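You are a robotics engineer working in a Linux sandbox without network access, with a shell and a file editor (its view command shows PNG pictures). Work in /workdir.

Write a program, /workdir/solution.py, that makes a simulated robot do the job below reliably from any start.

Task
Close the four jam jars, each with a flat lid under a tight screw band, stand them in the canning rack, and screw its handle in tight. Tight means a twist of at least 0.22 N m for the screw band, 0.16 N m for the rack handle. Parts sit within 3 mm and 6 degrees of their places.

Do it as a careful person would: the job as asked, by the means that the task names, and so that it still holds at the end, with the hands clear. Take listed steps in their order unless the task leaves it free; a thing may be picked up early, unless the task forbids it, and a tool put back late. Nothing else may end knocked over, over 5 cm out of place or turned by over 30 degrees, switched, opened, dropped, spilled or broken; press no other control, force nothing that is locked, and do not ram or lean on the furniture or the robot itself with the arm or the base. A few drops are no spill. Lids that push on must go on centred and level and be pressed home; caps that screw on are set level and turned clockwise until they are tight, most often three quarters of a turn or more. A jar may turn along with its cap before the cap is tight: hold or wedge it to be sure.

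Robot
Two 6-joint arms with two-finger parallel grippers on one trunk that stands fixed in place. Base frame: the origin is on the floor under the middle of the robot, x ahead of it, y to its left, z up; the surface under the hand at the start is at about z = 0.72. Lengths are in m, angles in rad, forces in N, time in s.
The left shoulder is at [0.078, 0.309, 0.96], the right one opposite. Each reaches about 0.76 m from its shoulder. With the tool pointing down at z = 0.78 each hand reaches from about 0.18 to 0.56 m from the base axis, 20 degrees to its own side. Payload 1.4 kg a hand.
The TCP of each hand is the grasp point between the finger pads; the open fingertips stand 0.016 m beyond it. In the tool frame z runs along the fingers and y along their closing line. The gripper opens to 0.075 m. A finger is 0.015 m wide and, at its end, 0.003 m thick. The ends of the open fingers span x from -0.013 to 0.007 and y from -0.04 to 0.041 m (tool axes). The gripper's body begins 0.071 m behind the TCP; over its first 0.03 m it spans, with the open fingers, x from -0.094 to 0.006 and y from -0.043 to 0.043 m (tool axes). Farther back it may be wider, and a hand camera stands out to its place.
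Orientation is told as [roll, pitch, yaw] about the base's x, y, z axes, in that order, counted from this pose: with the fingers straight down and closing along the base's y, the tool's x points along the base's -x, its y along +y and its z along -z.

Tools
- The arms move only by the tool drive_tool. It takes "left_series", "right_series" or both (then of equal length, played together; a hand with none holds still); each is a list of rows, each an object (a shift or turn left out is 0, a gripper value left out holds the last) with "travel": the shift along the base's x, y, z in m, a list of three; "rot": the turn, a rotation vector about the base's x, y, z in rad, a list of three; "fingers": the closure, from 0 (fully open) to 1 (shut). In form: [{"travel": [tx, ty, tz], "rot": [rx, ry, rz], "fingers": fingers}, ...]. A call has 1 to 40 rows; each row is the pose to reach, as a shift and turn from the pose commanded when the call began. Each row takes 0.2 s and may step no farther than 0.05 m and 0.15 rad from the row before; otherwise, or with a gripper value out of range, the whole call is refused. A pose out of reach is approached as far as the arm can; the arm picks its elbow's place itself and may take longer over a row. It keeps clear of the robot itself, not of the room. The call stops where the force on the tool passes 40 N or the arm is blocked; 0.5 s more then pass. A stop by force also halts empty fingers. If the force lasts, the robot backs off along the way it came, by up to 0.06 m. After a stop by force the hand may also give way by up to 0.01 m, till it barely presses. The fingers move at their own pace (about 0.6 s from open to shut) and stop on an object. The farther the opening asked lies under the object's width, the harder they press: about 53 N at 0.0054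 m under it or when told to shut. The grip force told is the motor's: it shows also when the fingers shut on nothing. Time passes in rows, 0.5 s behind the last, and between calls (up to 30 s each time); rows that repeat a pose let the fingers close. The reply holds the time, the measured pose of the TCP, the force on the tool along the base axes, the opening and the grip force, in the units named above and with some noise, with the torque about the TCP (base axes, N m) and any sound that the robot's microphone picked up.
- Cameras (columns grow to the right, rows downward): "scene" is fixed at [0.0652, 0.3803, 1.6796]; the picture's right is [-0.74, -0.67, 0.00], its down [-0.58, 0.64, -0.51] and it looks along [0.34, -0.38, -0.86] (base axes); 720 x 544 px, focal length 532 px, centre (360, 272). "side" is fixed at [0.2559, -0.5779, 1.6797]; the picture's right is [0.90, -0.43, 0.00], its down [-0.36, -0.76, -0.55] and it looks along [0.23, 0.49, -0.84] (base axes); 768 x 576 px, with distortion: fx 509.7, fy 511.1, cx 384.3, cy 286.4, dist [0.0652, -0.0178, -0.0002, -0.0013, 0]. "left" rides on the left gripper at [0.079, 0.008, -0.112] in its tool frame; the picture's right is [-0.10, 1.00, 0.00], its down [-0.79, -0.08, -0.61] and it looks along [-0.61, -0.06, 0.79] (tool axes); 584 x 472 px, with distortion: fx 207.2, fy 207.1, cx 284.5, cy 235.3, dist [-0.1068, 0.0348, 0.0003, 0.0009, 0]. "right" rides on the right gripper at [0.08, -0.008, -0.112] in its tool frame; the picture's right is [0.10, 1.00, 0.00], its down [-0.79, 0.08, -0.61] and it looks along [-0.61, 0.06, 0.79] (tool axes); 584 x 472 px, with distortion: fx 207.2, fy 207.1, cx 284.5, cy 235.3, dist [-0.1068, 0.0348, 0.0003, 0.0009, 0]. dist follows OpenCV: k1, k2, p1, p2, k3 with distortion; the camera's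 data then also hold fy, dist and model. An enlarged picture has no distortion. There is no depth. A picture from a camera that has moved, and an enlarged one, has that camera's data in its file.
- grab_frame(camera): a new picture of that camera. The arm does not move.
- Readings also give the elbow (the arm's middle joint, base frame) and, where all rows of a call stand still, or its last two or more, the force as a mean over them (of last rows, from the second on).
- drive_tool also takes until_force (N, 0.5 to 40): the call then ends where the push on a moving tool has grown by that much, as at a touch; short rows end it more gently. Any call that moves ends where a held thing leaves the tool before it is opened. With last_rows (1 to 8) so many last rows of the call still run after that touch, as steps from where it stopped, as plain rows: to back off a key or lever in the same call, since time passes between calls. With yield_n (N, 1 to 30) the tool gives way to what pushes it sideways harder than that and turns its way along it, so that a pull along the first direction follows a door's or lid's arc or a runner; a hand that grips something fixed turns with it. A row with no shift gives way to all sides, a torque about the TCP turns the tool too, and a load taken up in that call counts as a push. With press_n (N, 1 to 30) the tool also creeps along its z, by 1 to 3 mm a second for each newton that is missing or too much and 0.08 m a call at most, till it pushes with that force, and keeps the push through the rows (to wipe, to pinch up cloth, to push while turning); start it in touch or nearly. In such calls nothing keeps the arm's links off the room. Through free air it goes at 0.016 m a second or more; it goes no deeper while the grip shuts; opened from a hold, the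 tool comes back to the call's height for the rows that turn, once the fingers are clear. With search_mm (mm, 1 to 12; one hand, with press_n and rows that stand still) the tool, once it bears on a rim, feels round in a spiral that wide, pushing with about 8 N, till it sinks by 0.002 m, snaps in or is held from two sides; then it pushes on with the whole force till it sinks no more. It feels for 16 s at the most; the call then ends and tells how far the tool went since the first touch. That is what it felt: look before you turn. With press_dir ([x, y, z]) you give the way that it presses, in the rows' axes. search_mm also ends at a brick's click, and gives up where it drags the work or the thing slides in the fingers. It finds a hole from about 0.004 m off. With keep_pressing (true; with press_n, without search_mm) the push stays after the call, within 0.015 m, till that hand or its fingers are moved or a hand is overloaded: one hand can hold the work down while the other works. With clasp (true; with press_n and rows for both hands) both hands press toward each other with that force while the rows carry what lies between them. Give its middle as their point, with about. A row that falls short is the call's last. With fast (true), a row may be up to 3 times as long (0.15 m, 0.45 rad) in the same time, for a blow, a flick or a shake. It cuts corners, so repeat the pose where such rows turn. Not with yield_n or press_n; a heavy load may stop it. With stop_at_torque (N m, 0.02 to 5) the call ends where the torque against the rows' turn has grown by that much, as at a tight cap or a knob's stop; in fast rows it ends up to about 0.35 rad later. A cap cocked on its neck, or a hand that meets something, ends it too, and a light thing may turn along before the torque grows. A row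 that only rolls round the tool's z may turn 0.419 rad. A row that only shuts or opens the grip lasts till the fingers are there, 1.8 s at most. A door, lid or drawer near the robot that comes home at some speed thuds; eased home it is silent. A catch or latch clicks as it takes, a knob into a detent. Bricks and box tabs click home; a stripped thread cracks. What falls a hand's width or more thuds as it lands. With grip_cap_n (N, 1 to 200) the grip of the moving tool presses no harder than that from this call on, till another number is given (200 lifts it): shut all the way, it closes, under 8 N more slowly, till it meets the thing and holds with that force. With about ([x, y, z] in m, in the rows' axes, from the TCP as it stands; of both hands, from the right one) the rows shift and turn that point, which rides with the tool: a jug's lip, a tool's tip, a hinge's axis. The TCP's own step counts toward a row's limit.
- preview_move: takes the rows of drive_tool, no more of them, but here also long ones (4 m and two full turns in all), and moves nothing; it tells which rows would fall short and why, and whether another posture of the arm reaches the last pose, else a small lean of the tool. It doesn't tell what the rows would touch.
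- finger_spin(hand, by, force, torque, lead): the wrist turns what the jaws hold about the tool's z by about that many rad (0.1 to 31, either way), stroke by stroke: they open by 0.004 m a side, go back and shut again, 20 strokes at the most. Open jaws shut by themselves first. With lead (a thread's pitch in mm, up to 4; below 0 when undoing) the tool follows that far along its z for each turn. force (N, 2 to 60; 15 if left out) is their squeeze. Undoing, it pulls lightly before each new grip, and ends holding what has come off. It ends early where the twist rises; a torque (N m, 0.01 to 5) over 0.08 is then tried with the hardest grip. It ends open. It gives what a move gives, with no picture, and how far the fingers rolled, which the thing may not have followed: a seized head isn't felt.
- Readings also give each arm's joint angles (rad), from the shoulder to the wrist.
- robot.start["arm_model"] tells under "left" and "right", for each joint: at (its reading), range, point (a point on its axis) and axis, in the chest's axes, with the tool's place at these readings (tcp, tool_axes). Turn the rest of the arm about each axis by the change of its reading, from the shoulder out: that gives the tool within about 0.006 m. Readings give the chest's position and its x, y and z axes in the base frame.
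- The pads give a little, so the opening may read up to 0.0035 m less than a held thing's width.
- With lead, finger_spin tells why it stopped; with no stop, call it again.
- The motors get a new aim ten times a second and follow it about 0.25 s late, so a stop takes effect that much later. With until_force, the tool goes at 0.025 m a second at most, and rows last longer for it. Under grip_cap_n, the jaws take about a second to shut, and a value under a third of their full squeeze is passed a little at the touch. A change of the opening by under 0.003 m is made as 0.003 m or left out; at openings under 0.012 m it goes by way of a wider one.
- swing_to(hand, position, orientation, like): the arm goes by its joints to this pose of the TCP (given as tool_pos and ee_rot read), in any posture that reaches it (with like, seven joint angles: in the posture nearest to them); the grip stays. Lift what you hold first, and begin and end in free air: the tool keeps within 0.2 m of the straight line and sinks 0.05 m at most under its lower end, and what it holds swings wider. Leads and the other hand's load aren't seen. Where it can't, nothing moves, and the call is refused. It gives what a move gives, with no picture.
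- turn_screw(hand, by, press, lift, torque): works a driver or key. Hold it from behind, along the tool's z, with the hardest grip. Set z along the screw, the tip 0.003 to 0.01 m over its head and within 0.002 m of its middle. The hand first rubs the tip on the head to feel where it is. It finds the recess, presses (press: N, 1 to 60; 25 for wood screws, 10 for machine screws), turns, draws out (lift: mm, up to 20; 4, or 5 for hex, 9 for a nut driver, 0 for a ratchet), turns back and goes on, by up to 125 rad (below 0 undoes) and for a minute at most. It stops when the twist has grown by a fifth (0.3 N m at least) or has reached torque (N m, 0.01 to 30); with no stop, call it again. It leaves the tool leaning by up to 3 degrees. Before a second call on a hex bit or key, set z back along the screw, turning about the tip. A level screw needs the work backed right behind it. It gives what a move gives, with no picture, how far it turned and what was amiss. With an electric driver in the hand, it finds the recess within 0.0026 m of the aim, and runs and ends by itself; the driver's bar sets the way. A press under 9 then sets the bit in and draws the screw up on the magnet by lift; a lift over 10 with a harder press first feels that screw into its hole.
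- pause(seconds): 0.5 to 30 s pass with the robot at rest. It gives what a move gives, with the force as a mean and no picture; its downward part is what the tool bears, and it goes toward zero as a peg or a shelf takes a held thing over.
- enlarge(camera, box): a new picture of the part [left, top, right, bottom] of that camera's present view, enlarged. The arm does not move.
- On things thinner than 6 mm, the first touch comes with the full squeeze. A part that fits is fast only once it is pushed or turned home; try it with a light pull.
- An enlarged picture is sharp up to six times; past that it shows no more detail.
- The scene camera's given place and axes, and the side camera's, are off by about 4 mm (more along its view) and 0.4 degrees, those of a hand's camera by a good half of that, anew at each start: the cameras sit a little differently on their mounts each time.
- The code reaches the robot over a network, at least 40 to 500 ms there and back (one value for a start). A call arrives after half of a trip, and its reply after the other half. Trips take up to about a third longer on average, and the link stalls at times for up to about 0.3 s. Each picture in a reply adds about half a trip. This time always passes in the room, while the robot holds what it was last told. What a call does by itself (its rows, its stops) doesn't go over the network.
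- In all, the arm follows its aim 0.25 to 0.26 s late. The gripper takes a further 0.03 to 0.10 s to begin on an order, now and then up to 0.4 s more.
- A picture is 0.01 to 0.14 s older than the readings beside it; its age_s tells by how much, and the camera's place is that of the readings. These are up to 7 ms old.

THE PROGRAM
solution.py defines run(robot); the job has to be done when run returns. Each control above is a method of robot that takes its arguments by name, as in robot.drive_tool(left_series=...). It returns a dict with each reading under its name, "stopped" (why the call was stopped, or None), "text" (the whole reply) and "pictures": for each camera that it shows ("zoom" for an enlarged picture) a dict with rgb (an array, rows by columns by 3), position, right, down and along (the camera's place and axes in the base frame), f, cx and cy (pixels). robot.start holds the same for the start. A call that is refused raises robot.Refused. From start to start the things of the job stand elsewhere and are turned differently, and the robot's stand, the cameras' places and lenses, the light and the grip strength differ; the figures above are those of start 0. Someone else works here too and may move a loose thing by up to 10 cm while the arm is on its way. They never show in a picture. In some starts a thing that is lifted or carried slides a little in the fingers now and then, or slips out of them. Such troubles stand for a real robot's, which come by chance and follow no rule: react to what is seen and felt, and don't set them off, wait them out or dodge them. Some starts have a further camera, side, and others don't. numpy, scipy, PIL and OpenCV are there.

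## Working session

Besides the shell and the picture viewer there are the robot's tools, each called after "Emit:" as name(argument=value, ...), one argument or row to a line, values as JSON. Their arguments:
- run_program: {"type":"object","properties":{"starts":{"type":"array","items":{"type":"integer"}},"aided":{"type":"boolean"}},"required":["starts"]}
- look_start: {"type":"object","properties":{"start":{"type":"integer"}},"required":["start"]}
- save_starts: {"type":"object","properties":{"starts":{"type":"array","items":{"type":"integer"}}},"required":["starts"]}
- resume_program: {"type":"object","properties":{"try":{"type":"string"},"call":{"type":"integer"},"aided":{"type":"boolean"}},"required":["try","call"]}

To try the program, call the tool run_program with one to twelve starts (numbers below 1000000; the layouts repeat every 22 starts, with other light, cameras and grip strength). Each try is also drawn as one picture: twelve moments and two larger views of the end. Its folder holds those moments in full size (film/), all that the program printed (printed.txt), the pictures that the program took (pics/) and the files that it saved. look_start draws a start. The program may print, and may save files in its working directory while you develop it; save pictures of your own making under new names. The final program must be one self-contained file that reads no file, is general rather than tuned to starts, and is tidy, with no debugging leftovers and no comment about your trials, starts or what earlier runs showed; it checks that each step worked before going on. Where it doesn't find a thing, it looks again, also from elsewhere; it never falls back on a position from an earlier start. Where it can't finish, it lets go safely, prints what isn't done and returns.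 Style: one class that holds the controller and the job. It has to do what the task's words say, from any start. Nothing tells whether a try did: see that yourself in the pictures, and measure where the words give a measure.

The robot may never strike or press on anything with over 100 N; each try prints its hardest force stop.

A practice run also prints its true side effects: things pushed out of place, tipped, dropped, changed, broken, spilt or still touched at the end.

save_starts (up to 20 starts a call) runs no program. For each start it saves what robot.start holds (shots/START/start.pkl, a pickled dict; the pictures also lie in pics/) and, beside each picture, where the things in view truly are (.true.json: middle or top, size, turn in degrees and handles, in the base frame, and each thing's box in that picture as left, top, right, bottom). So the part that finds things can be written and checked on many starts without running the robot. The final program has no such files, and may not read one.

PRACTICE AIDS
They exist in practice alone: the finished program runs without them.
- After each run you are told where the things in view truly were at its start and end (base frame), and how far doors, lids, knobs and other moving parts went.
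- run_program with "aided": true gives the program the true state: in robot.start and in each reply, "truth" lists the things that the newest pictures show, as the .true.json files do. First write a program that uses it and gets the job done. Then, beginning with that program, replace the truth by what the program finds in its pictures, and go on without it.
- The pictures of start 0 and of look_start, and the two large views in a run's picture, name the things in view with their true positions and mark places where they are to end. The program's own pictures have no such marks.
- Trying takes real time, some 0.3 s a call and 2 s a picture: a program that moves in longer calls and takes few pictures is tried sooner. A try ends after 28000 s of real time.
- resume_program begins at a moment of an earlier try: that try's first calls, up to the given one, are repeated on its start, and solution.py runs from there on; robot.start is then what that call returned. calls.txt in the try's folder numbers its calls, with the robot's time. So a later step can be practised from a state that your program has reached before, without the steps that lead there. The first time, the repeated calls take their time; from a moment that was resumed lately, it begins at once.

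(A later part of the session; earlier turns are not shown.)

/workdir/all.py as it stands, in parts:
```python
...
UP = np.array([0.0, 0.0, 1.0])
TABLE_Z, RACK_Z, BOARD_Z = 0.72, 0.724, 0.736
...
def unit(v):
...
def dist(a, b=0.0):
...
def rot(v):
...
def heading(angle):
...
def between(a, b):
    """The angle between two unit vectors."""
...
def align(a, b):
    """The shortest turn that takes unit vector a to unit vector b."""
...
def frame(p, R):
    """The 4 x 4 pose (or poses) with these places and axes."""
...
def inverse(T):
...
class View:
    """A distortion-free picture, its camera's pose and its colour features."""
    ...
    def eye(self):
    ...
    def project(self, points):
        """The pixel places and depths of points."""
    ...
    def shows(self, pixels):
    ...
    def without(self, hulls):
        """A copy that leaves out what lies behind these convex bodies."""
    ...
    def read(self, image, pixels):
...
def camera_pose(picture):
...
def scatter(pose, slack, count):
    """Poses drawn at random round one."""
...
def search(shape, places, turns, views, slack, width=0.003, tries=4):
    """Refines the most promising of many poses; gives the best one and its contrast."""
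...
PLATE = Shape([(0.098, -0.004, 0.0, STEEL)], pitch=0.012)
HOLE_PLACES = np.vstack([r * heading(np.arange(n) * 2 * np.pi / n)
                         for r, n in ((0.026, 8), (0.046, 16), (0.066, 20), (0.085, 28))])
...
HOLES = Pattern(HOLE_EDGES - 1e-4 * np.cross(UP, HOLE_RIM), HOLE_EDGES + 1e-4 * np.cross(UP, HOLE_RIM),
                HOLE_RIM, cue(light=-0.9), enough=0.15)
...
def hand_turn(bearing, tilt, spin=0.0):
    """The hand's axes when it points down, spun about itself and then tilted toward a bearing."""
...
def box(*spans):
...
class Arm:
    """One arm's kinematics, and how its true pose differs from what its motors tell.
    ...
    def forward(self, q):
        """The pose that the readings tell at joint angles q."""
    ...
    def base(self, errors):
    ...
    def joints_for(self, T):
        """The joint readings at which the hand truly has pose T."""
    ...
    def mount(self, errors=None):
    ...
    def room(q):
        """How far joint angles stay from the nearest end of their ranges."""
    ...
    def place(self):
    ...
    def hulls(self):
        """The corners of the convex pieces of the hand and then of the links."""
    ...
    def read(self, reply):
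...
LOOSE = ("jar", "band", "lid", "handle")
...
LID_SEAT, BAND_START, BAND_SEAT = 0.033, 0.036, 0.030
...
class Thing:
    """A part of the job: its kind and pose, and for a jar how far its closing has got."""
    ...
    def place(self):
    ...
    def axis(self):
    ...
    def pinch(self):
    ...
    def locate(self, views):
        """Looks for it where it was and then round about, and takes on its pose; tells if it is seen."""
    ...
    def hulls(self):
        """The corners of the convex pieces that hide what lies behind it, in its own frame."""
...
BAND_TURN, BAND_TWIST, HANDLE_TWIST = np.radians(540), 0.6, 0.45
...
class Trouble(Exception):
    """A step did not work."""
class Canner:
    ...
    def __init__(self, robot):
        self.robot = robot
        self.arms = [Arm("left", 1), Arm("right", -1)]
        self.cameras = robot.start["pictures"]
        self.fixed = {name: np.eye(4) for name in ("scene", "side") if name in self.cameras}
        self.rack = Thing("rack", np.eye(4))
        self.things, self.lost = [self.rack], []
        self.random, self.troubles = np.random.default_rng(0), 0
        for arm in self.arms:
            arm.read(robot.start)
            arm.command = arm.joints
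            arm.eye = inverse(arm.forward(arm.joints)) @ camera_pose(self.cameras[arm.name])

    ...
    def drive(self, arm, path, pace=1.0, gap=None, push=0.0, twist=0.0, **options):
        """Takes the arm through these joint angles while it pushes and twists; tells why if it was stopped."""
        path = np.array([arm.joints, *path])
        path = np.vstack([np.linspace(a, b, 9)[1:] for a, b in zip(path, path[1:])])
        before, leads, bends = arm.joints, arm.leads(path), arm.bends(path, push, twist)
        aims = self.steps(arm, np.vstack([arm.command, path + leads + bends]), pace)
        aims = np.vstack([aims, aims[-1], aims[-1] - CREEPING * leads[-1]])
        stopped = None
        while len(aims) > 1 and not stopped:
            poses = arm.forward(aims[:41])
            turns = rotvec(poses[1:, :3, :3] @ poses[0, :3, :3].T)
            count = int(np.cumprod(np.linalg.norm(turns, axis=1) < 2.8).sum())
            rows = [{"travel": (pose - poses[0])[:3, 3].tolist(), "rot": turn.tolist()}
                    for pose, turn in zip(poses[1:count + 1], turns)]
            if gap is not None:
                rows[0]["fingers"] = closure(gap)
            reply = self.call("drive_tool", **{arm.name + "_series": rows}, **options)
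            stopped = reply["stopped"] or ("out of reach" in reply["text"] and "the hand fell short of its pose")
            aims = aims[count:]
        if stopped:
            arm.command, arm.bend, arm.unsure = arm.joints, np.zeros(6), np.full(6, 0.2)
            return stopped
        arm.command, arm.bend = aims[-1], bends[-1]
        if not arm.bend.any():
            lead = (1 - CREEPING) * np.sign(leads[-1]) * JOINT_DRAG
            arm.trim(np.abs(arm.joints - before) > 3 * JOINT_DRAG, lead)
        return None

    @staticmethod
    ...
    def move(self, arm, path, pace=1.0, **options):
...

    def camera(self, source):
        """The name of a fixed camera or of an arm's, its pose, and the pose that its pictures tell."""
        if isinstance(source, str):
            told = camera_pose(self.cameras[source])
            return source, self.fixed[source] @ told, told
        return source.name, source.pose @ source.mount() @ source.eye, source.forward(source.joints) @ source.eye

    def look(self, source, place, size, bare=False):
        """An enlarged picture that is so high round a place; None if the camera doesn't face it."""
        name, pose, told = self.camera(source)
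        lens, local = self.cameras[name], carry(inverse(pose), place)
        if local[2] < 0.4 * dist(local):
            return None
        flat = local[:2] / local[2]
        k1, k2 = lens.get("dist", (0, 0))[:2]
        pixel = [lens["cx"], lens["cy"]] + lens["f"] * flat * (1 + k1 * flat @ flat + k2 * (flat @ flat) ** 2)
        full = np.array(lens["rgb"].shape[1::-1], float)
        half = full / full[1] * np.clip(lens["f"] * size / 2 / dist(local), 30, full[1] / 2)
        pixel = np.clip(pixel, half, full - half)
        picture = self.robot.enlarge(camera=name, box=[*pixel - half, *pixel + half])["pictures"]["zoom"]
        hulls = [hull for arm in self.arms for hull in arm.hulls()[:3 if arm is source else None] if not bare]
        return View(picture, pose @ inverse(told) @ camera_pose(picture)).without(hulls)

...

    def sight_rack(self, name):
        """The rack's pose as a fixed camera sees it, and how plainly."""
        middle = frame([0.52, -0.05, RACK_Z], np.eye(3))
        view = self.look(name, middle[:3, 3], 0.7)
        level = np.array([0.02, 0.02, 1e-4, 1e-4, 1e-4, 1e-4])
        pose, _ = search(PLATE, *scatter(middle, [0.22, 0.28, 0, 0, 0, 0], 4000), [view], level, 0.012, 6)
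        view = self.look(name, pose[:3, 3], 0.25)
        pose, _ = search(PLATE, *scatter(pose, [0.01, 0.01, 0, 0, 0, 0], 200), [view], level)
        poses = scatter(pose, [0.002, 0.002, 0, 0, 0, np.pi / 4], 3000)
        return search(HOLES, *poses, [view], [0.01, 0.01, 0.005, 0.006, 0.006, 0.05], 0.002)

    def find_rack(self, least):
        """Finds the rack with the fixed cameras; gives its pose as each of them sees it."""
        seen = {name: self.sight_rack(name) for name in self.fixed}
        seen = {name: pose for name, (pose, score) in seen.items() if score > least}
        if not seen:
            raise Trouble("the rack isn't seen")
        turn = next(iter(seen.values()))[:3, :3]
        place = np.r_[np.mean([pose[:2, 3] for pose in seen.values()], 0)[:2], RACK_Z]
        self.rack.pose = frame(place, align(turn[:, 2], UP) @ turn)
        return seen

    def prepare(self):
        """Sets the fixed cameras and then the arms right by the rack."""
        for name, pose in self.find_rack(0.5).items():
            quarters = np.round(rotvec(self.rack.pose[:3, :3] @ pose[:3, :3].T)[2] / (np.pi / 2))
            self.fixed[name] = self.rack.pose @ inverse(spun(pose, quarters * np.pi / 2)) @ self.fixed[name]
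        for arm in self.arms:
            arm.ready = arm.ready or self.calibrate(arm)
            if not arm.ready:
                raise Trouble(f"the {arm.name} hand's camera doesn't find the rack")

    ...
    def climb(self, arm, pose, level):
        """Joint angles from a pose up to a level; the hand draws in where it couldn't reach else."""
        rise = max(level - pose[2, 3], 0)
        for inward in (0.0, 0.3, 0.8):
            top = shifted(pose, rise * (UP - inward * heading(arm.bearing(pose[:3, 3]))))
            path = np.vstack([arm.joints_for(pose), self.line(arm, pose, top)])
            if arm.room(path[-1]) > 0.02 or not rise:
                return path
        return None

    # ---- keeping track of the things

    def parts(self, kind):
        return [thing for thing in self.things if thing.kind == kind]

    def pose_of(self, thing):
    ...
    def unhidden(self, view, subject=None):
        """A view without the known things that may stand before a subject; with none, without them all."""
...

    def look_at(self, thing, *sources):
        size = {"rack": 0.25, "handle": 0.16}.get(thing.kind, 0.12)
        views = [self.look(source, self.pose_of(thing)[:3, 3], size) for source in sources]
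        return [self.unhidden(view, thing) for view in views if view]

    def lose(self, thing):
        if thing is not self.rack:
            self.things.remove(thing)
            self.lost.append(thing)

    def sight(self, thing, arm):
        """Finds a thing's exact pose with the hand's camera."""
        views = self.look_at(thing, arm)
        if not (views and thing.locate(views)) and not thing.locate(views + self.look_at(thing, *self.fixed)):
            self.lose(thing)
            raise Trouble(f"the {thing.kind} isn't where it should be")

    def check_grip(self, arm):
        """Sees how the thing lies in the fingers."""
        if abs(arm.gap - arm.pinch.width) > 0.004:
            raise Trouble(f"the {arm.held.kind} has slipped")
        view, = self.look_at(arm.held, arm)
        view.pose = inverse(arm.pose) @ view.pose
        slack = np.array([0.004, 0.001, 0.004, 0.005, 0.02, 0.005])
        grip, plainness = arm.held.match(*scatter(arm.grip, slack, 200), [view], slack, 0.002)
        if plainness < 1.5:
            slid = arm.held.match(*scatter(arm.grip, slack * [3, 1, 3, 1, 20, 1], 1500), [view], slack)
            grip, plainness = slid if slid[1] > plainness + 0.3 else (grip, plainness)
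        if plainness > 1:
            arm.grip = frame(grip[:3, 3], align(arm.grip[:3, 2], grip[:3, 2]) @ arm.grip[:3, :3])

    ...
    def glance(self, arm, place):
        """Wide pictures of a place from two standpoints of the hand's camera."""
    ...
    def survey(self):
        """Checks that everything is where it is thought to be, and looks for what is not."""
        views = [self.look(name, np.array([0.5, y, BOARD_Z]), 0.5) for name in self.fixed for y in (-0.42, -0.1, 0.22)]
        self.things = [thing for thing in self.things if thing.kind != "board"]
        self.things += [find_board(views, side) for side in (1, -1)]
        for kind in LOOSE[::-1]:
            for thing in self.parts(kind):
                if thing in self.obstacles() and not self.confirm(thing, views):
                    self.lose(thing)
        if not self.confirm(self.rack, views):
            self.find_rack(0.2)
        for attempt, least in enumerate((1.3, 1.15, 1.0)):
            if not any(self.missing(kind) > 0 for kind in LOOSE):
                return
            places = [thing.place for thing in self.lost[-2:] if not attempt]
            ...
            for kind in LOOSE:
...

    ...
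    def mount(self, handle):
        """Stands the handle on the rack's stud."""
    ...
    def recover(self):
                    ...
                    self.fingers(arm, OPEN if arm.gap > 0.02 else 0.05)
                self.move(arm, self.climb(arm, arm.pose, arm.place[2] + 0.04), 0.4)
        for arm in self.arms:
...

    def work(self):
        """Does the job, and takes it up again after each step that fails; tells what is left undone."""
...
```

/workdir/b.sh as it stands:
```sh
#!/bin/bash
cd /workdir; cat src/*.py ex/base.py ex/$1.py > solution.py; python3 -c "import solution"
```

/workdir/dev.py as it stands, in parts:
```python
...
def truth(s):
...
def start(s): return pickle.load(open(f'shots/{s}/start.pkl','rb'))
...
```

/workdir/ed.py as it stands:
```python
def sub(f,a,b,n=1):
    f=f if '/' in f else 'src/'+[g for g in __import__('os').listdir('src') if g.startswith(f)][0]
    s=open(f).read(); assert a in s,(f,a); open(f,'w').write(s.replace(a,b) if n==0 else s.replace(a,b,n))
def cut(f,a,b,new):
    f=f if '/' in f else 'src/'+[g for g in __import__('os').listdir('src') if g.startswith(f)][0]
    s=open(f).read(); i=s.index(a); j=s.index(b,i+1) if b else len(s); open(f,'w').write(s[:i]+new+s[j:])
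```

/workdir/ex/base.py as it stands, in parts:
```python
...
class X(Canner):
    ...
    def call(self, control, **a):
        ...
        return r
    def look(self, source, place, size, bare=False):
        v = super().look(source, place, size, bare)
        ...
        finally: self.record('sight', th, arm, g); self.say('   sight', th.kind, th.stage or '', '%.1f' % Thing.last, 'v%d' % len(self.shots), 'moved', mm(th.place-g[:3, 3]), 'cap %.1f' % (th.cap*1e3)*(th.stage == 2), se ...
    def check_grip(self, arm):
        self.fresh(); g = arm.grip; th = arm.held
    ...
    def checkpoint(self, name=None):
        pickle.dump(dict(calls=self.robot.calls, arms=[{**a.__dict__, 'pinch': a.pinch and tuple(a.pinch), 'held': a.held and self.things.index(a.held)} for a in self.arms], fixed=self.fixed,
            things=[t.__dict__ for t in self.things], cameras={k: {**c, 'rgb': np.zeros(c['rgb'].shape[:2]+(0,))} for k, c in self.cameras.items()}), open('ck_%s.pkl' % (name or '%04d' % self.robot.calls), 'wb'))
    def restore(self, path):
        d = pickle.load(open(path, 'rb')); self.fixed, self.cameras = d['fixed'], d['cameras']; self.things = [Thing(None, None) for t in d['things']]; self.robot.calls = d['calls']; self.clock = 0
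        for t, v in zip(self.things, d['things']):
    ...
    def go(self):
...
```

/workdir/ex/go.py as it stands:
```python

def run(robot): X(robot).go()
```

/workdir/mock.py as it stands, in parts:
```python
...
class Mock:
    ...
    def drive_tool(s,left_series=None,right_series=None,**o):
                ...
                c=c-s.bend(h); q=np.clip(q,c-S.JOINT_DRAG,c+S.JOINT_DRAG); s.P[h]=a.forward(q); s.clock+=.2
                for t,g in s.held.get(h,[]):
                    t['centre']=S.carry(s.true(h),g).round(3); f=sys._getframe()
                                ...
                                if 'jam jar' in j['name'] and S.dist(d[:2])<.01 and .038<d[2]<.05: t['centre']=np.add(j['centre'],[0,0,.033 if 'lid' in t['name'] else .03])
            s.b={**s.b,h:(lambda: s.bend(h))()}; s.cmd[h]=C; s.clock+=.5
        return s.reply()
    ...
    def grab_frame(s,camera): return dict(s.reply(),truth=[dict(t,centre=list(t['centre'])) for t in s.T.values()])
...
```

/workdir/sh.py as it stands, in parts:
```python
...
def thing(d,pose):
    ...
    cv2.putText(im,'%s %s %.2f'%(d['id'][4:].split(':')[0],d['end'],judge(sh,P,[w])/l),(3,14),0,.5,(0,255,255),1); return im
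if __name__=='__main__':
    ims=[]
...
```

View /workdir/v/a.png

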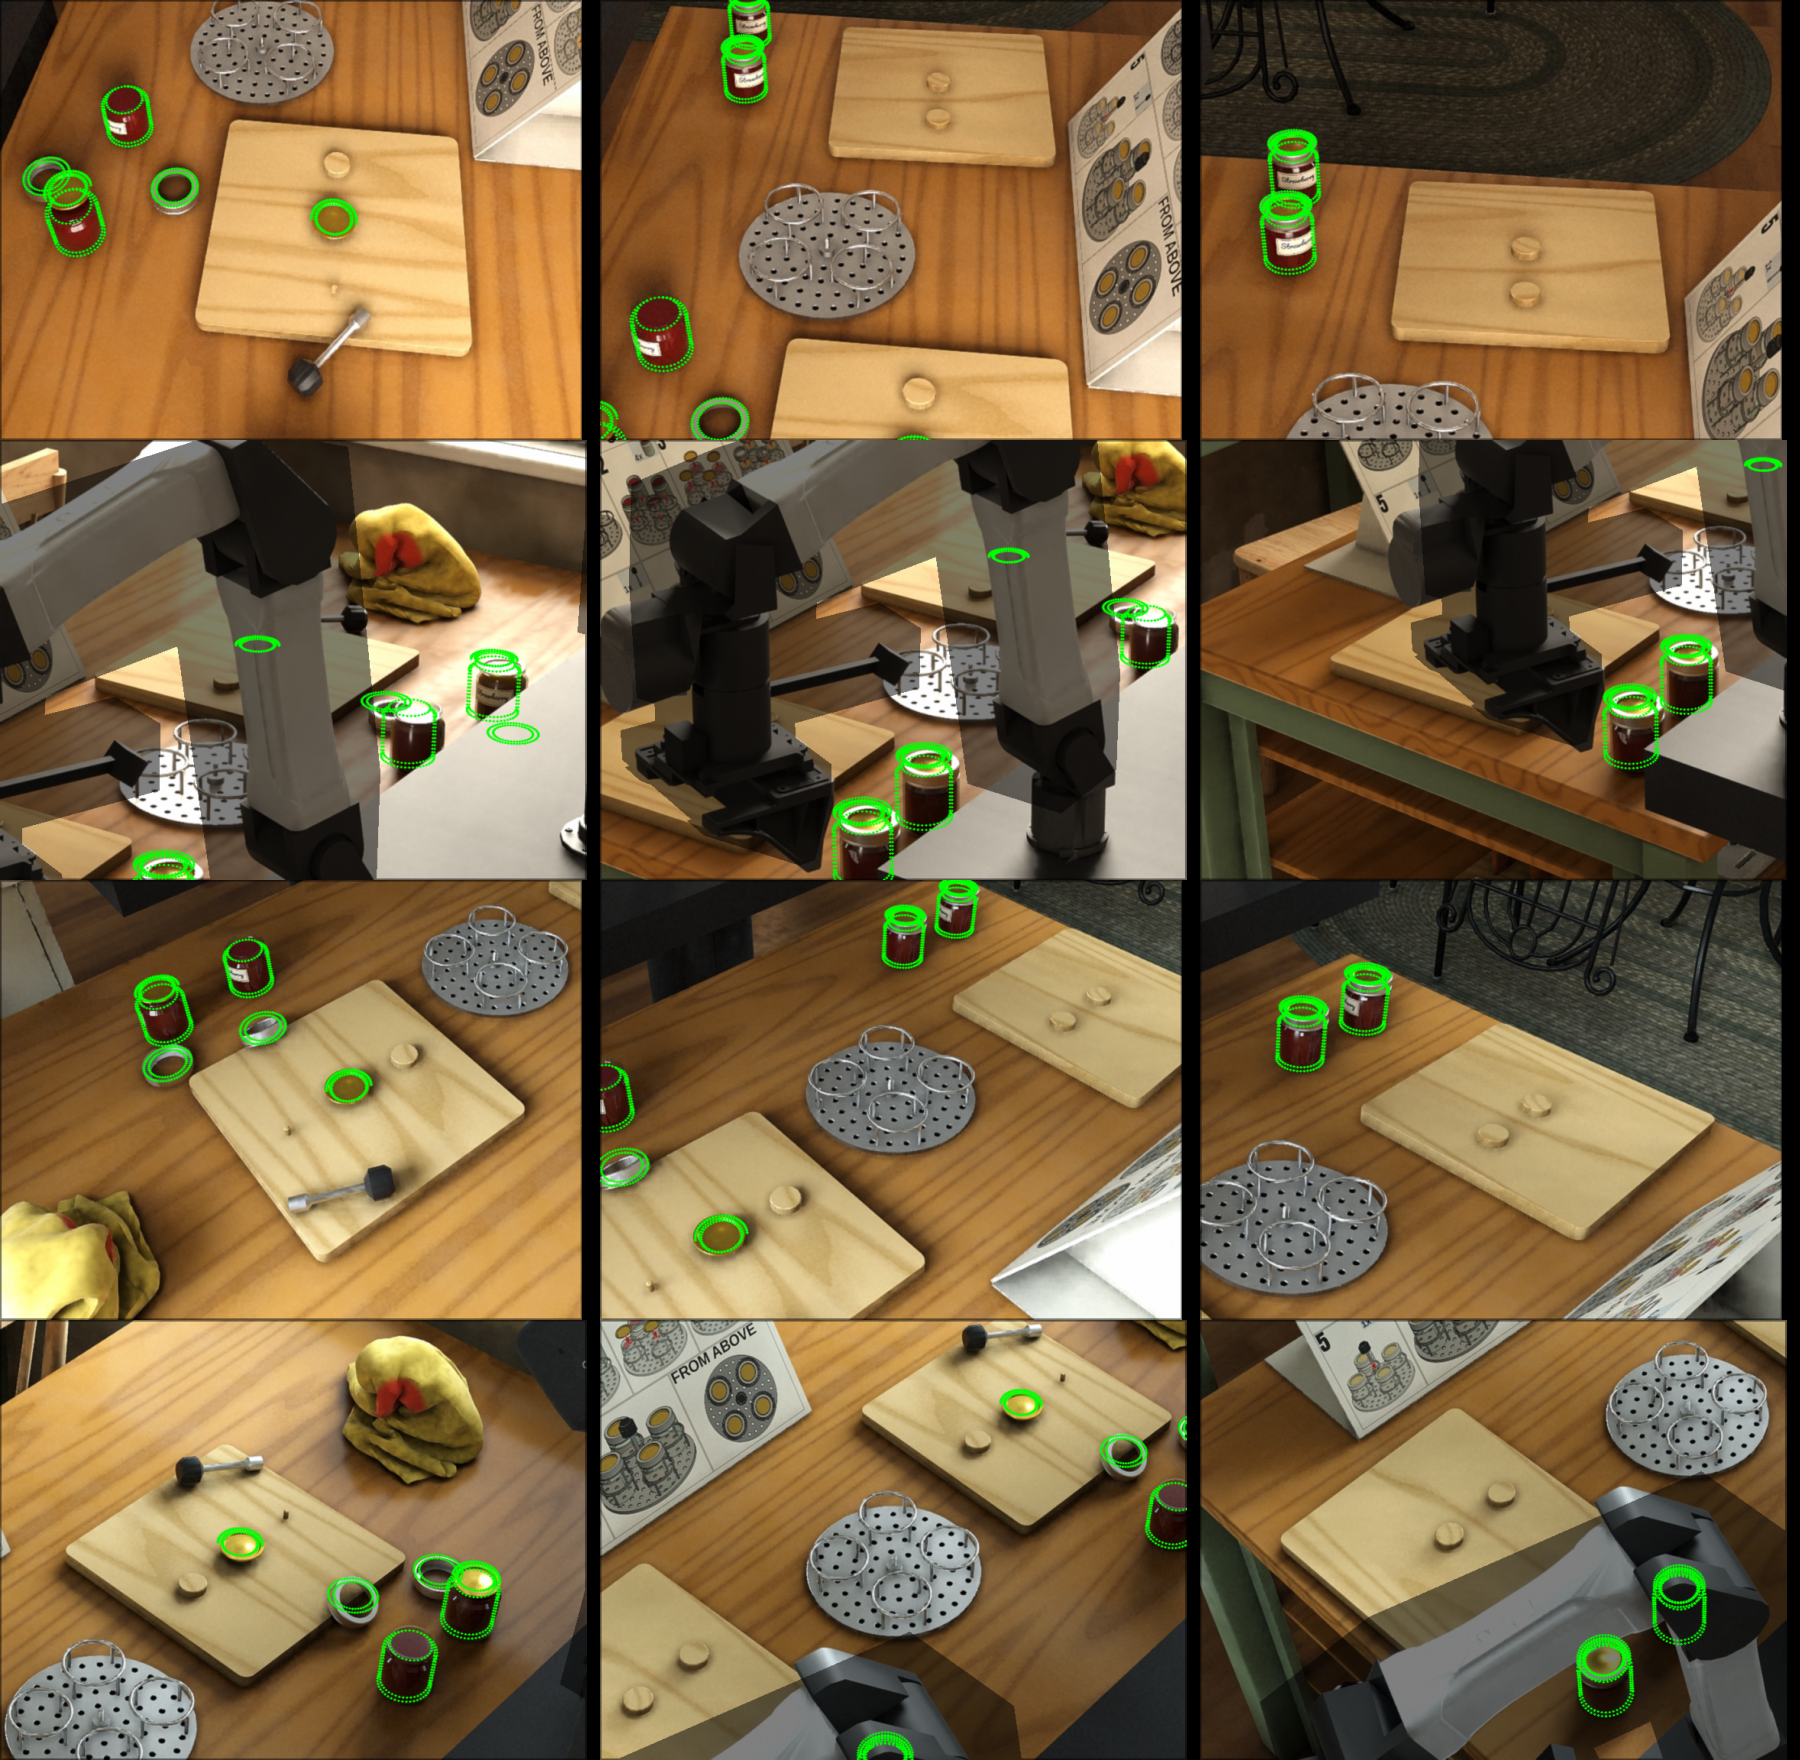

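```bash
cd /workdir; cat > t36.py <<'E'
from vis import *
def share(pic,arms,P):
    v=View(pic); px=v.project(P)[0]; inside=v.shows(px)
    w=v.without([h for a in arms for h in a.hulls()]); return w.shows(px).mean(),inside.mean()
rackpts=lambda c:np.r_[c[:2],RACK_Z]+HOLE_PLACES
G=box(np.arange(.3,.72,.03),np.arange(-.5,.38,.03),.75)
C=[(1.2,.27,-.01,0),(1.35,.36,-.01,0),(1.35,.42,-.06,0),(1.35,.2,-.03,0),(1.35,.5,.05,.9),(.0,.2,.0,0),(1.35,.55,-.05,.6)]
for s in range(0,40,1):
    S=start(s); rk=[t for t in truth(s) if 'canning' in t['name']]; o='%2d'%s
    if not rk: continue
    for n in ('scene','side'):
        if n not in S['pictures']: continue
        p=S['pictures'][n]; o+=' |'+n+' %5.2f %5.2f %4.2f'%tuple(p['position'])
        for b,r,z,t in C:
            A=[Arm('left',1),Arm('right',-1)]
            for a in A: a.joints=a.joints_for(frame(a.shoulder+r*heading(b*a.side)+z*UP,hand_turn(b*a.side,t)))
            o+=' %3d/%2d'%(share(p,A,rackpts(rk[0]['centre']))[0]*100,min(share(p,A,G)[0]*100,99))
    if s<22 or 'side' not in S['pictures']: print(o)
print([round(float(a.room(a.joints_for(frame(a.shoulder+r*heading(b*a.side)+z*UP,hand_turn(b*a.side,t))))),2) for b,r,z,t in C for a in A[:1]])
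E
python3 t36.py
```

```text
 0 |scene  0.07  0.38 1.68 100/99 100/99 100/99 100/99 100/99 100/74 100/99 |side  0.26 -0.58 1.68 100/99 100/99 100/99 100/99 100/99  72/83 100/99
 1 |scene  0.25 -0.63 1.65 100/95 100/95 100/95 100/95 100/95  81/75 100/95 |side  0.78 -0.82 1.93 100/99 100/99 100/99 100/99 100/99 100/99 100/99
 2 |scene  0.90  0.34 1.59 100/97 100/97 100/97 100/97 100/97 100/97 100/97 |side  0.30 -0.70 1.59 100/99 100/99 100/99 100/99 100/99 100/80 100/99
 3 |scene  0.85 -0.52 1.62 100/99 100/99 100/99 100/99 100/99 100/99 100/99 |side  0.00  1.29 1.75  69/76 100/87 100/92 100/99 100/89  26/58 100/94
 4 |scene  0.85  0.53 1.49 100/99 100/99 100/99 100/99 100/99 100/99 100/99 |side -0.20  0.80 2.16 100/91 100/97 100/99 100/96 100/95  44/71 100/99
 5 |scene  0.52 -0.64 1.61 100/99 100/99 100/99 100/99 100/99 100/99 100/99 |side -0.10  0.88 2.19 100/95 100/99 100/99 100/99 100/99  37/75 100/99
 6 |scene  0.10  0.38 1.71 100/99 100/99 100/99 100/99 100/99 100/77 100/99 |side -0.15  0.75 2.32 100/97 100/99 100/99 100/99 100/99 100/78 100/99
 7 |scene  0.29 -0.77 1.57 100/99 100/99 100/99 100/99 100/99  84/79 100/99 |side  0.96  0.65 1.38 100/99 100/99 100/99 100/99 100/99 100/99 100/99
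 8 |scene  0.92  0.46 1.61 100/99 100/99 100/99 100/99 100/99 100/99 100/99 |side  0.11  0.83 1.87 100/99 100/99 100/99 100/99 100/99  12/73 100/99
 9 |scene  1.29 -0.59 1.79 100/99 100/99 100/99 100/99 100/99 100/99 100/99 |side  0.29 -0.79 1.53 100/99 100/99 100/99 100/99 100/99  93/80 100/99
10 |scene  0.63 -0.73 1.55 100/99 100/99 100/99 100/99 100/99 100/99 100/99 |side  0.02  1.30 1.75  59/80  90/90 100/95 100/99 100/91  13/59 100/95
11 |scene  1.17 -0.27 1.52 100/99 100/99 100/99 100/99 100/99 100/99 100/99 |side  0.30 -0.17 1.83 100/99 100/99 100/99 100/99 100/99 100/92 100/99
12 |scene  1.06  0.57 1.42 100/99 100/99 100/99 100/99 100/99 100/99 100/99 |side  0.07 -0.12 1.82 100/99 100/99 100/99 100/99 100/99 100/81 100/99
13 |scene  0.77  0.72 1.46 100/98 100/98 100/98 100/98 100/98 100/98 100/98 |side  0.08  0.89 1.82 100/96 100/99 100/99 100/99 100/99   0/66 100/99
14 |scene  1.09 -0.67 1.38 100/99 100/99 100/99 100/99 100/99 100/99 100/99 |side  0.13 -0.25 2.18 100/99 100/99 100/99 100/99 100/99 100/90 100/99
15 |scene  0.20  0.58 1.62 100/91 100/91 100/91 100/91 100/91  34/64 100/91 |side  0.49 -0.86 1.47 100/99 100/99 100/99 100/99 100/99 100/99 100/99
16 |scene  1.14 -0.04 1.57 100/99 100/99 100/99 100/99 100/99 100/99 100/99 |side  0.15  0.31 2.13 100/99 100/99 100/99 100/99 100/99 100/87 100/99
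17 |scene  1.09  0.44 1.39 100/99 100/99 100/99 100/99 100/99 100/99 100/99 |side  0.11  1.00 1.57 100/85 100/97 100/99 100/99 100/99  93/56 100/99
18 |scene  0.36 -0.93 1.41 100/99 100/99 100/99 100/99 100/99 100/93 100/99 |side  0.99 -0.75 1.41 100/99 100/99 100/99 100/99 100/99 100/99 100/99
19 |scene  0.63  0.61 1.63 100/97 100/97 100/97 100/97 100/97 100/97 100/97 |side  0.29 -0.68 1.63 100/99 100/99 100/99 100/99 100/99 100/81 100/99
20 |scene  0.23  0.55 1.70 100/99 100/99 100/99 100/99 100/99  72/82 100/99 |side  0.93  0.47 1.64 100/97 100/97 100/97 100/97 100/97 100/97 100/97
21 |scene  0.99  0.41 1.62 100/97 100/97 100/97 100/97 100/97 100/97 100/97 |side  0.15 -0.75 1.62 100/98 100/99 100/99 100/99 100/99  44/58 100/99
[0.21, 0.06, 0.05, 0.06, 0.06, 0.3, 0.05]
```

```bash
cd /workdir
python3 - <<'E'
from ed import *
sub('f_','''        self.fixed = {name: np.eye(4) for name in ("scene", "side") if name in self.cameras}
''','''        self.scene = camera_pose(self.cameras["scene"])
''')
cut('f_','    def camera(self','    def look(','')
sub('f_','''        """An enlarged picture that is so high round a place; None if the camera doesn't face it."""
        name, pose, told = self.camera(source)
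''','''        """An enlarged picture, so high round a place, from an arm's camera or with None from the scene's."""
        name, pose, told = "scene", self.scene, camera_pose(self.cameras["scene"])
        if source:
            name, pose = source.name, source.pose @ source.mount() @ source.eye
            told = source.forward(source.joints) @ source.eye
''')
sub('f_','''            return None
        flat =''','''            raise Trouble(f"the {name} camera faces away")
        flat =''')
cut('g_','    def sight_rack','        for arm in self.arms:\n            arm.ready','''    def find_rack(self, least):
        """Finds the rack with the scene's camera; gives its pose as that tells it."""
        middle = frame([0.52, -0.05, RACK_Z], np.eye(3))
        view = self.look(None, middle[:3, 3], 0.7)
        level = np.array([0.02, 0.02, 1e-4, 1e-4, 1e-4, 1e-4])
        pose, _ = search(PLATE, *scatter(middle, [0.22, 0.28, 0, 0, 0, 0], 4000), [view], level, 0.012, 6)
        view = self.look(None, pose[:3, 3], 0.25)
        pose, _ = search(PLATE, *scatter(pose, [0.01, 0.01, 0, 0, 0, 0], 200), [view], level)
        poses = scatter(pose, [0.002, 0.002, 0, 0, 0, np.pi / 4], 3000)
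        pose, score = search(HOLES, *poses, [view], [0.01, 0.01, 0.005, 0.006, 0.006, 0.05], 0.002)
        if score < least:
            raise Trouble("the rack isn't seen")
        self.rack.pose = frame(np.r_[pose[:2, 3], RACK_Z], align(pose[:3, 2], UP) @ pose[:3, :3])
        return pose

    def prepare(self):
        """Sets the scene's camera and then the arms right by the rack."""
        seen = self.find_rack(0.45)
        self.scene = self.rack.pose @ inverse(seen) @ self.scene
''')
cut('h_see','    def look_at','    def lose','''    def look_at(self, thing, source):
        size = {"rack": 0.25, "handle": 0.16}.get(thing.kind, 0.12)
        return self.unhidden(self.look(source, self.pose_of(thing)[:3, 3], size), thing)

''')
cut('h_see','        views = self.look_at(thing, arm)','    def check_grip','''        for again in (False, True):
            if again:
                self.move(arm, self.climb(arm, arm.pose, arm.place[2] + 0.025), 0.4)
            if thing.locate([self.look_at(thing, arm)]):
                return
        self.lose(thing)
        raise Trouble(f"the {thing.kind} isn't where it should be")

''')
sub('h_see','view, = self.look_at','view = self.look_at')
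sub('h_see','''[self.look(name, np.array([0.5, y, BOARD_Z]), 0.5) for name in self.fixed for y in (-0.42, -0.1, 0.22)]''','''[self.look(None, np.array([0.5, y, BOARD_Z]), 0.5) for y in (-0.42, -0.1, 0.22)]''')
sub('h_plan','''        """Joint angles from a pose up to a level; the hand draws in where it couldn't reach else."""''','''        """Joint angles from a pose up to a level, if there is a way; the hand draws in where it has to."""''')
sub('h_plan','''                return path
        return None''','''                return path
        return None

    def rise(self, arm, height):
        path = self.climb(arm, arm.pose, arm.place[2] + height)
        if path is not None:
            self.move(arm, path, 0.4)''')
sub('h_see','self.move(arm, self.climb(arm, arm.pose, arm.place[2] + 0.025), 0.4)','self.rise(arm, 0.025)')
sub('j_','self.move(arm, self.climb(arm, arm.pose, arm.place[2] + 0.04), 0.4)','self.rise(arm, 0.04)')
sub('ex/base.py',"fixed=self.fixed,","scene=self.scene,")
sub('ex/base.py',"self.fixed, self.cameras = d['fixed'], d['cameras'];","self.cameras = d['cameras']; self.scene = d['scene'] if 'scene' in d else d['fixed']['scene'] @ camera_pose(self.cameras['scene']);")
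s=open('mock.py').read(); i=s.index("if __name__")
s=s[:i]+'''from solution import *
class M(Canner):
    def T(s): return s.robot.grab_frame('scene')['truth']
    def conv(s,t):
        k='board' if 'board' in t['name'] else 'rack' if 'canning' in t['name'] else [k for k in LOOSE if k in t['name']][0]
        p=np.array(t['centre'],float); y=np.radians(t['yaw'])
        if k=='board': p[2]=.728; y+=np.pi/2
        if k=='rack': p[2]=RACK_Z
        return Thing(k,frame(p,rot(y*UP) if t['tilt']<2 else rot(np.radians(t['tilt'])*heading(np.float64(y)))))
    def prepare(s):
        s.things=[s.conv(t) for t in s.T()]; s.rack=s.parts('rack')[0]
        for t in s.things:
            if t.kind in LOOSE and t.axis[2]<.999 and (t.kind=='band' or s.edge):
                b=min(s.parts('board'),key=lambda b:dist(b.place,t.place)); d=unit((t.place-b.place)*[1,1,0]); t.pose=frame(t.place,rot(between(t.axis,UP)*np.cross(UP,d)))
        for a in s.arms: a.ready=True
    edge=False
    def survey(s):
        for b in s.parts('board'): s.glance(min(s.arms,key=lambda a:dist(a.shoulder,b.place)),b.place)
    def look(s,*a,**k): pass
    def sight(s,th,arm):
        if th.kind in('lid','band'):
            for j in s.parts('jar'):
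                if dist(j.place[:2],th.place[:2])<.01 and th.place[2]>.78: th.pose=frame(j.place+(.033 if th.kind=='lid' else .036)*UP,np.eye(3))
        if th.screwed>BAND_TURN: th.cap=BAND_SEAT
    def check_grip(s,arm): pass
    def strain(s,*a): super().strain(*a); return 1
    def turn(s,arm,*a,**o):
        super().turn(arm,*a,**o); s.h=getattr(s,'h',0)+(arm.held.kind=='handle'); s.V and arm.held.kind=='handle' and print('stroke %.0f'%np.degrees(a[1]),end=' '); return s.h>1
    def grasp(s,arm,th,hand,pinch):
        s.robot.width=pinch.width; super().grasp(arm,th,hand,pinch)
        if s.V: print(arm.name[0],th.kind,th.place.round(2),'lean%.0f'%np.degrees(between(hand[:3,2],-UP)),end='; ')
    def tighten(s,*a): s.robot.width=.055; super().tighten(*a)
    V=False
if __name__=='__main__':
    import os,time; os.chdir('/workdir'); M.V='v' in sys.argv; M.edge='e' in sys.argv
    for n in [a for a in sys.argv[1:] if a.isdigit()]: t0=time.time(); m=Mock(int(n)); c=M(m); print('== mock',n,c.work(),'calls',m.n,'clock',round(m.clock),'cpu %d'%(time.time()-t0),flush=True)
'''
a=s.index("                for t,g in s.held.get(h,[]):"); b=s.index("            s.b={**s.b")
s=s[:a]+"""                if 'fingers' in r: s.gap[h]=.075*(1-r['fingers']) or s.width
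"""+s[b:]
open('mock.py','w').write(s)
E
./b.sh go; export OMP_NUM_THREADS=1; (python3 mock.py v 0 & python3 mock.py 2 > m1.txt; wait; cat m1.txt)
```

```text
r jar [ 0.48 -0.22  0.77] lean0; l jar [0.58 0.32 0.77] lean15; r jar [ 0.63 -0.43  0.77] lean37; l jar [0.68 0.15 0.77] lean45; l lid [0.56 0.16 0.75] lean0; l band [0.46 0.14 0.74] lean0; l jar [0.31 0.14 0.75] lean0; l jar [0.31 0.14 0.75] lean1; l jar [0.3  0.15 0.75] lean1; l jar [0.3  0.15 0.75] lean1; l lid [0.55 0.24 0.75] lean0; l band [0.43 0.31 0.74] lean0; l jar [0.31 0.26 0.75] lean0; l jar [0.31 0.26 0.75] lean1; l jar [0.3  0.26 0.75] lean1; l jar [0.3  0.26 0.75] lean1; r lid [ 0.58 -0.31  0.75] lean0; r band [ 0.43 -0.31  0.74] lean10; r jar [ 0.31 -0.46  0.75] lean0; r jar [ 0.31 -0.46  0.75] lean1; r jar [ 0.3  -0.45  0.75] lean1; r jar [ 0.3  -0.45  0.75] lean1; r lid [ 0.55 -0.39  0.75] lean0; r band [ 0.44 -0.47  0.74] lean0; r jar [ 0.31 -0.34  0.75] lean0; r jar [ 0.31 -0.34  0.75] lean1; r jar [ 0.3  -0.34  0.75] lean1; r jar [ 0.3  -0.34  0.75] lean1; r jar [ 0.3  -0.45  0.75] lean14; l jar [0.3  0.15 0.75] lean30; r jar [ 0.3  -0.34  0.75] lean1; l jar [0.3  0.26 0.75] lean15; r handle [ 0.6  -0.47  0.75] lean36; r handle [ 0.33 -0.3   0.73] lean24; r handle [ 0.49 -0.06  0.79] lean7; stroke 188 r handle [ 0.49 -0.06  0.79] lean7; stroke 188 == mock 0 [] calls 407 clock 1121 cpu 7
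Trying again: no handle is within reach
Trying again: no handle is within reach
Trying again: no handle is within reach
Trying again: no handle is within reach
Trying again: no handle is within reach
Trying again: no handle is within reach
Trying again: no handle is within reach
== mock 2 ["the handle isn't screwed in tight"] calls 414 clock 1151 cpu 18
```

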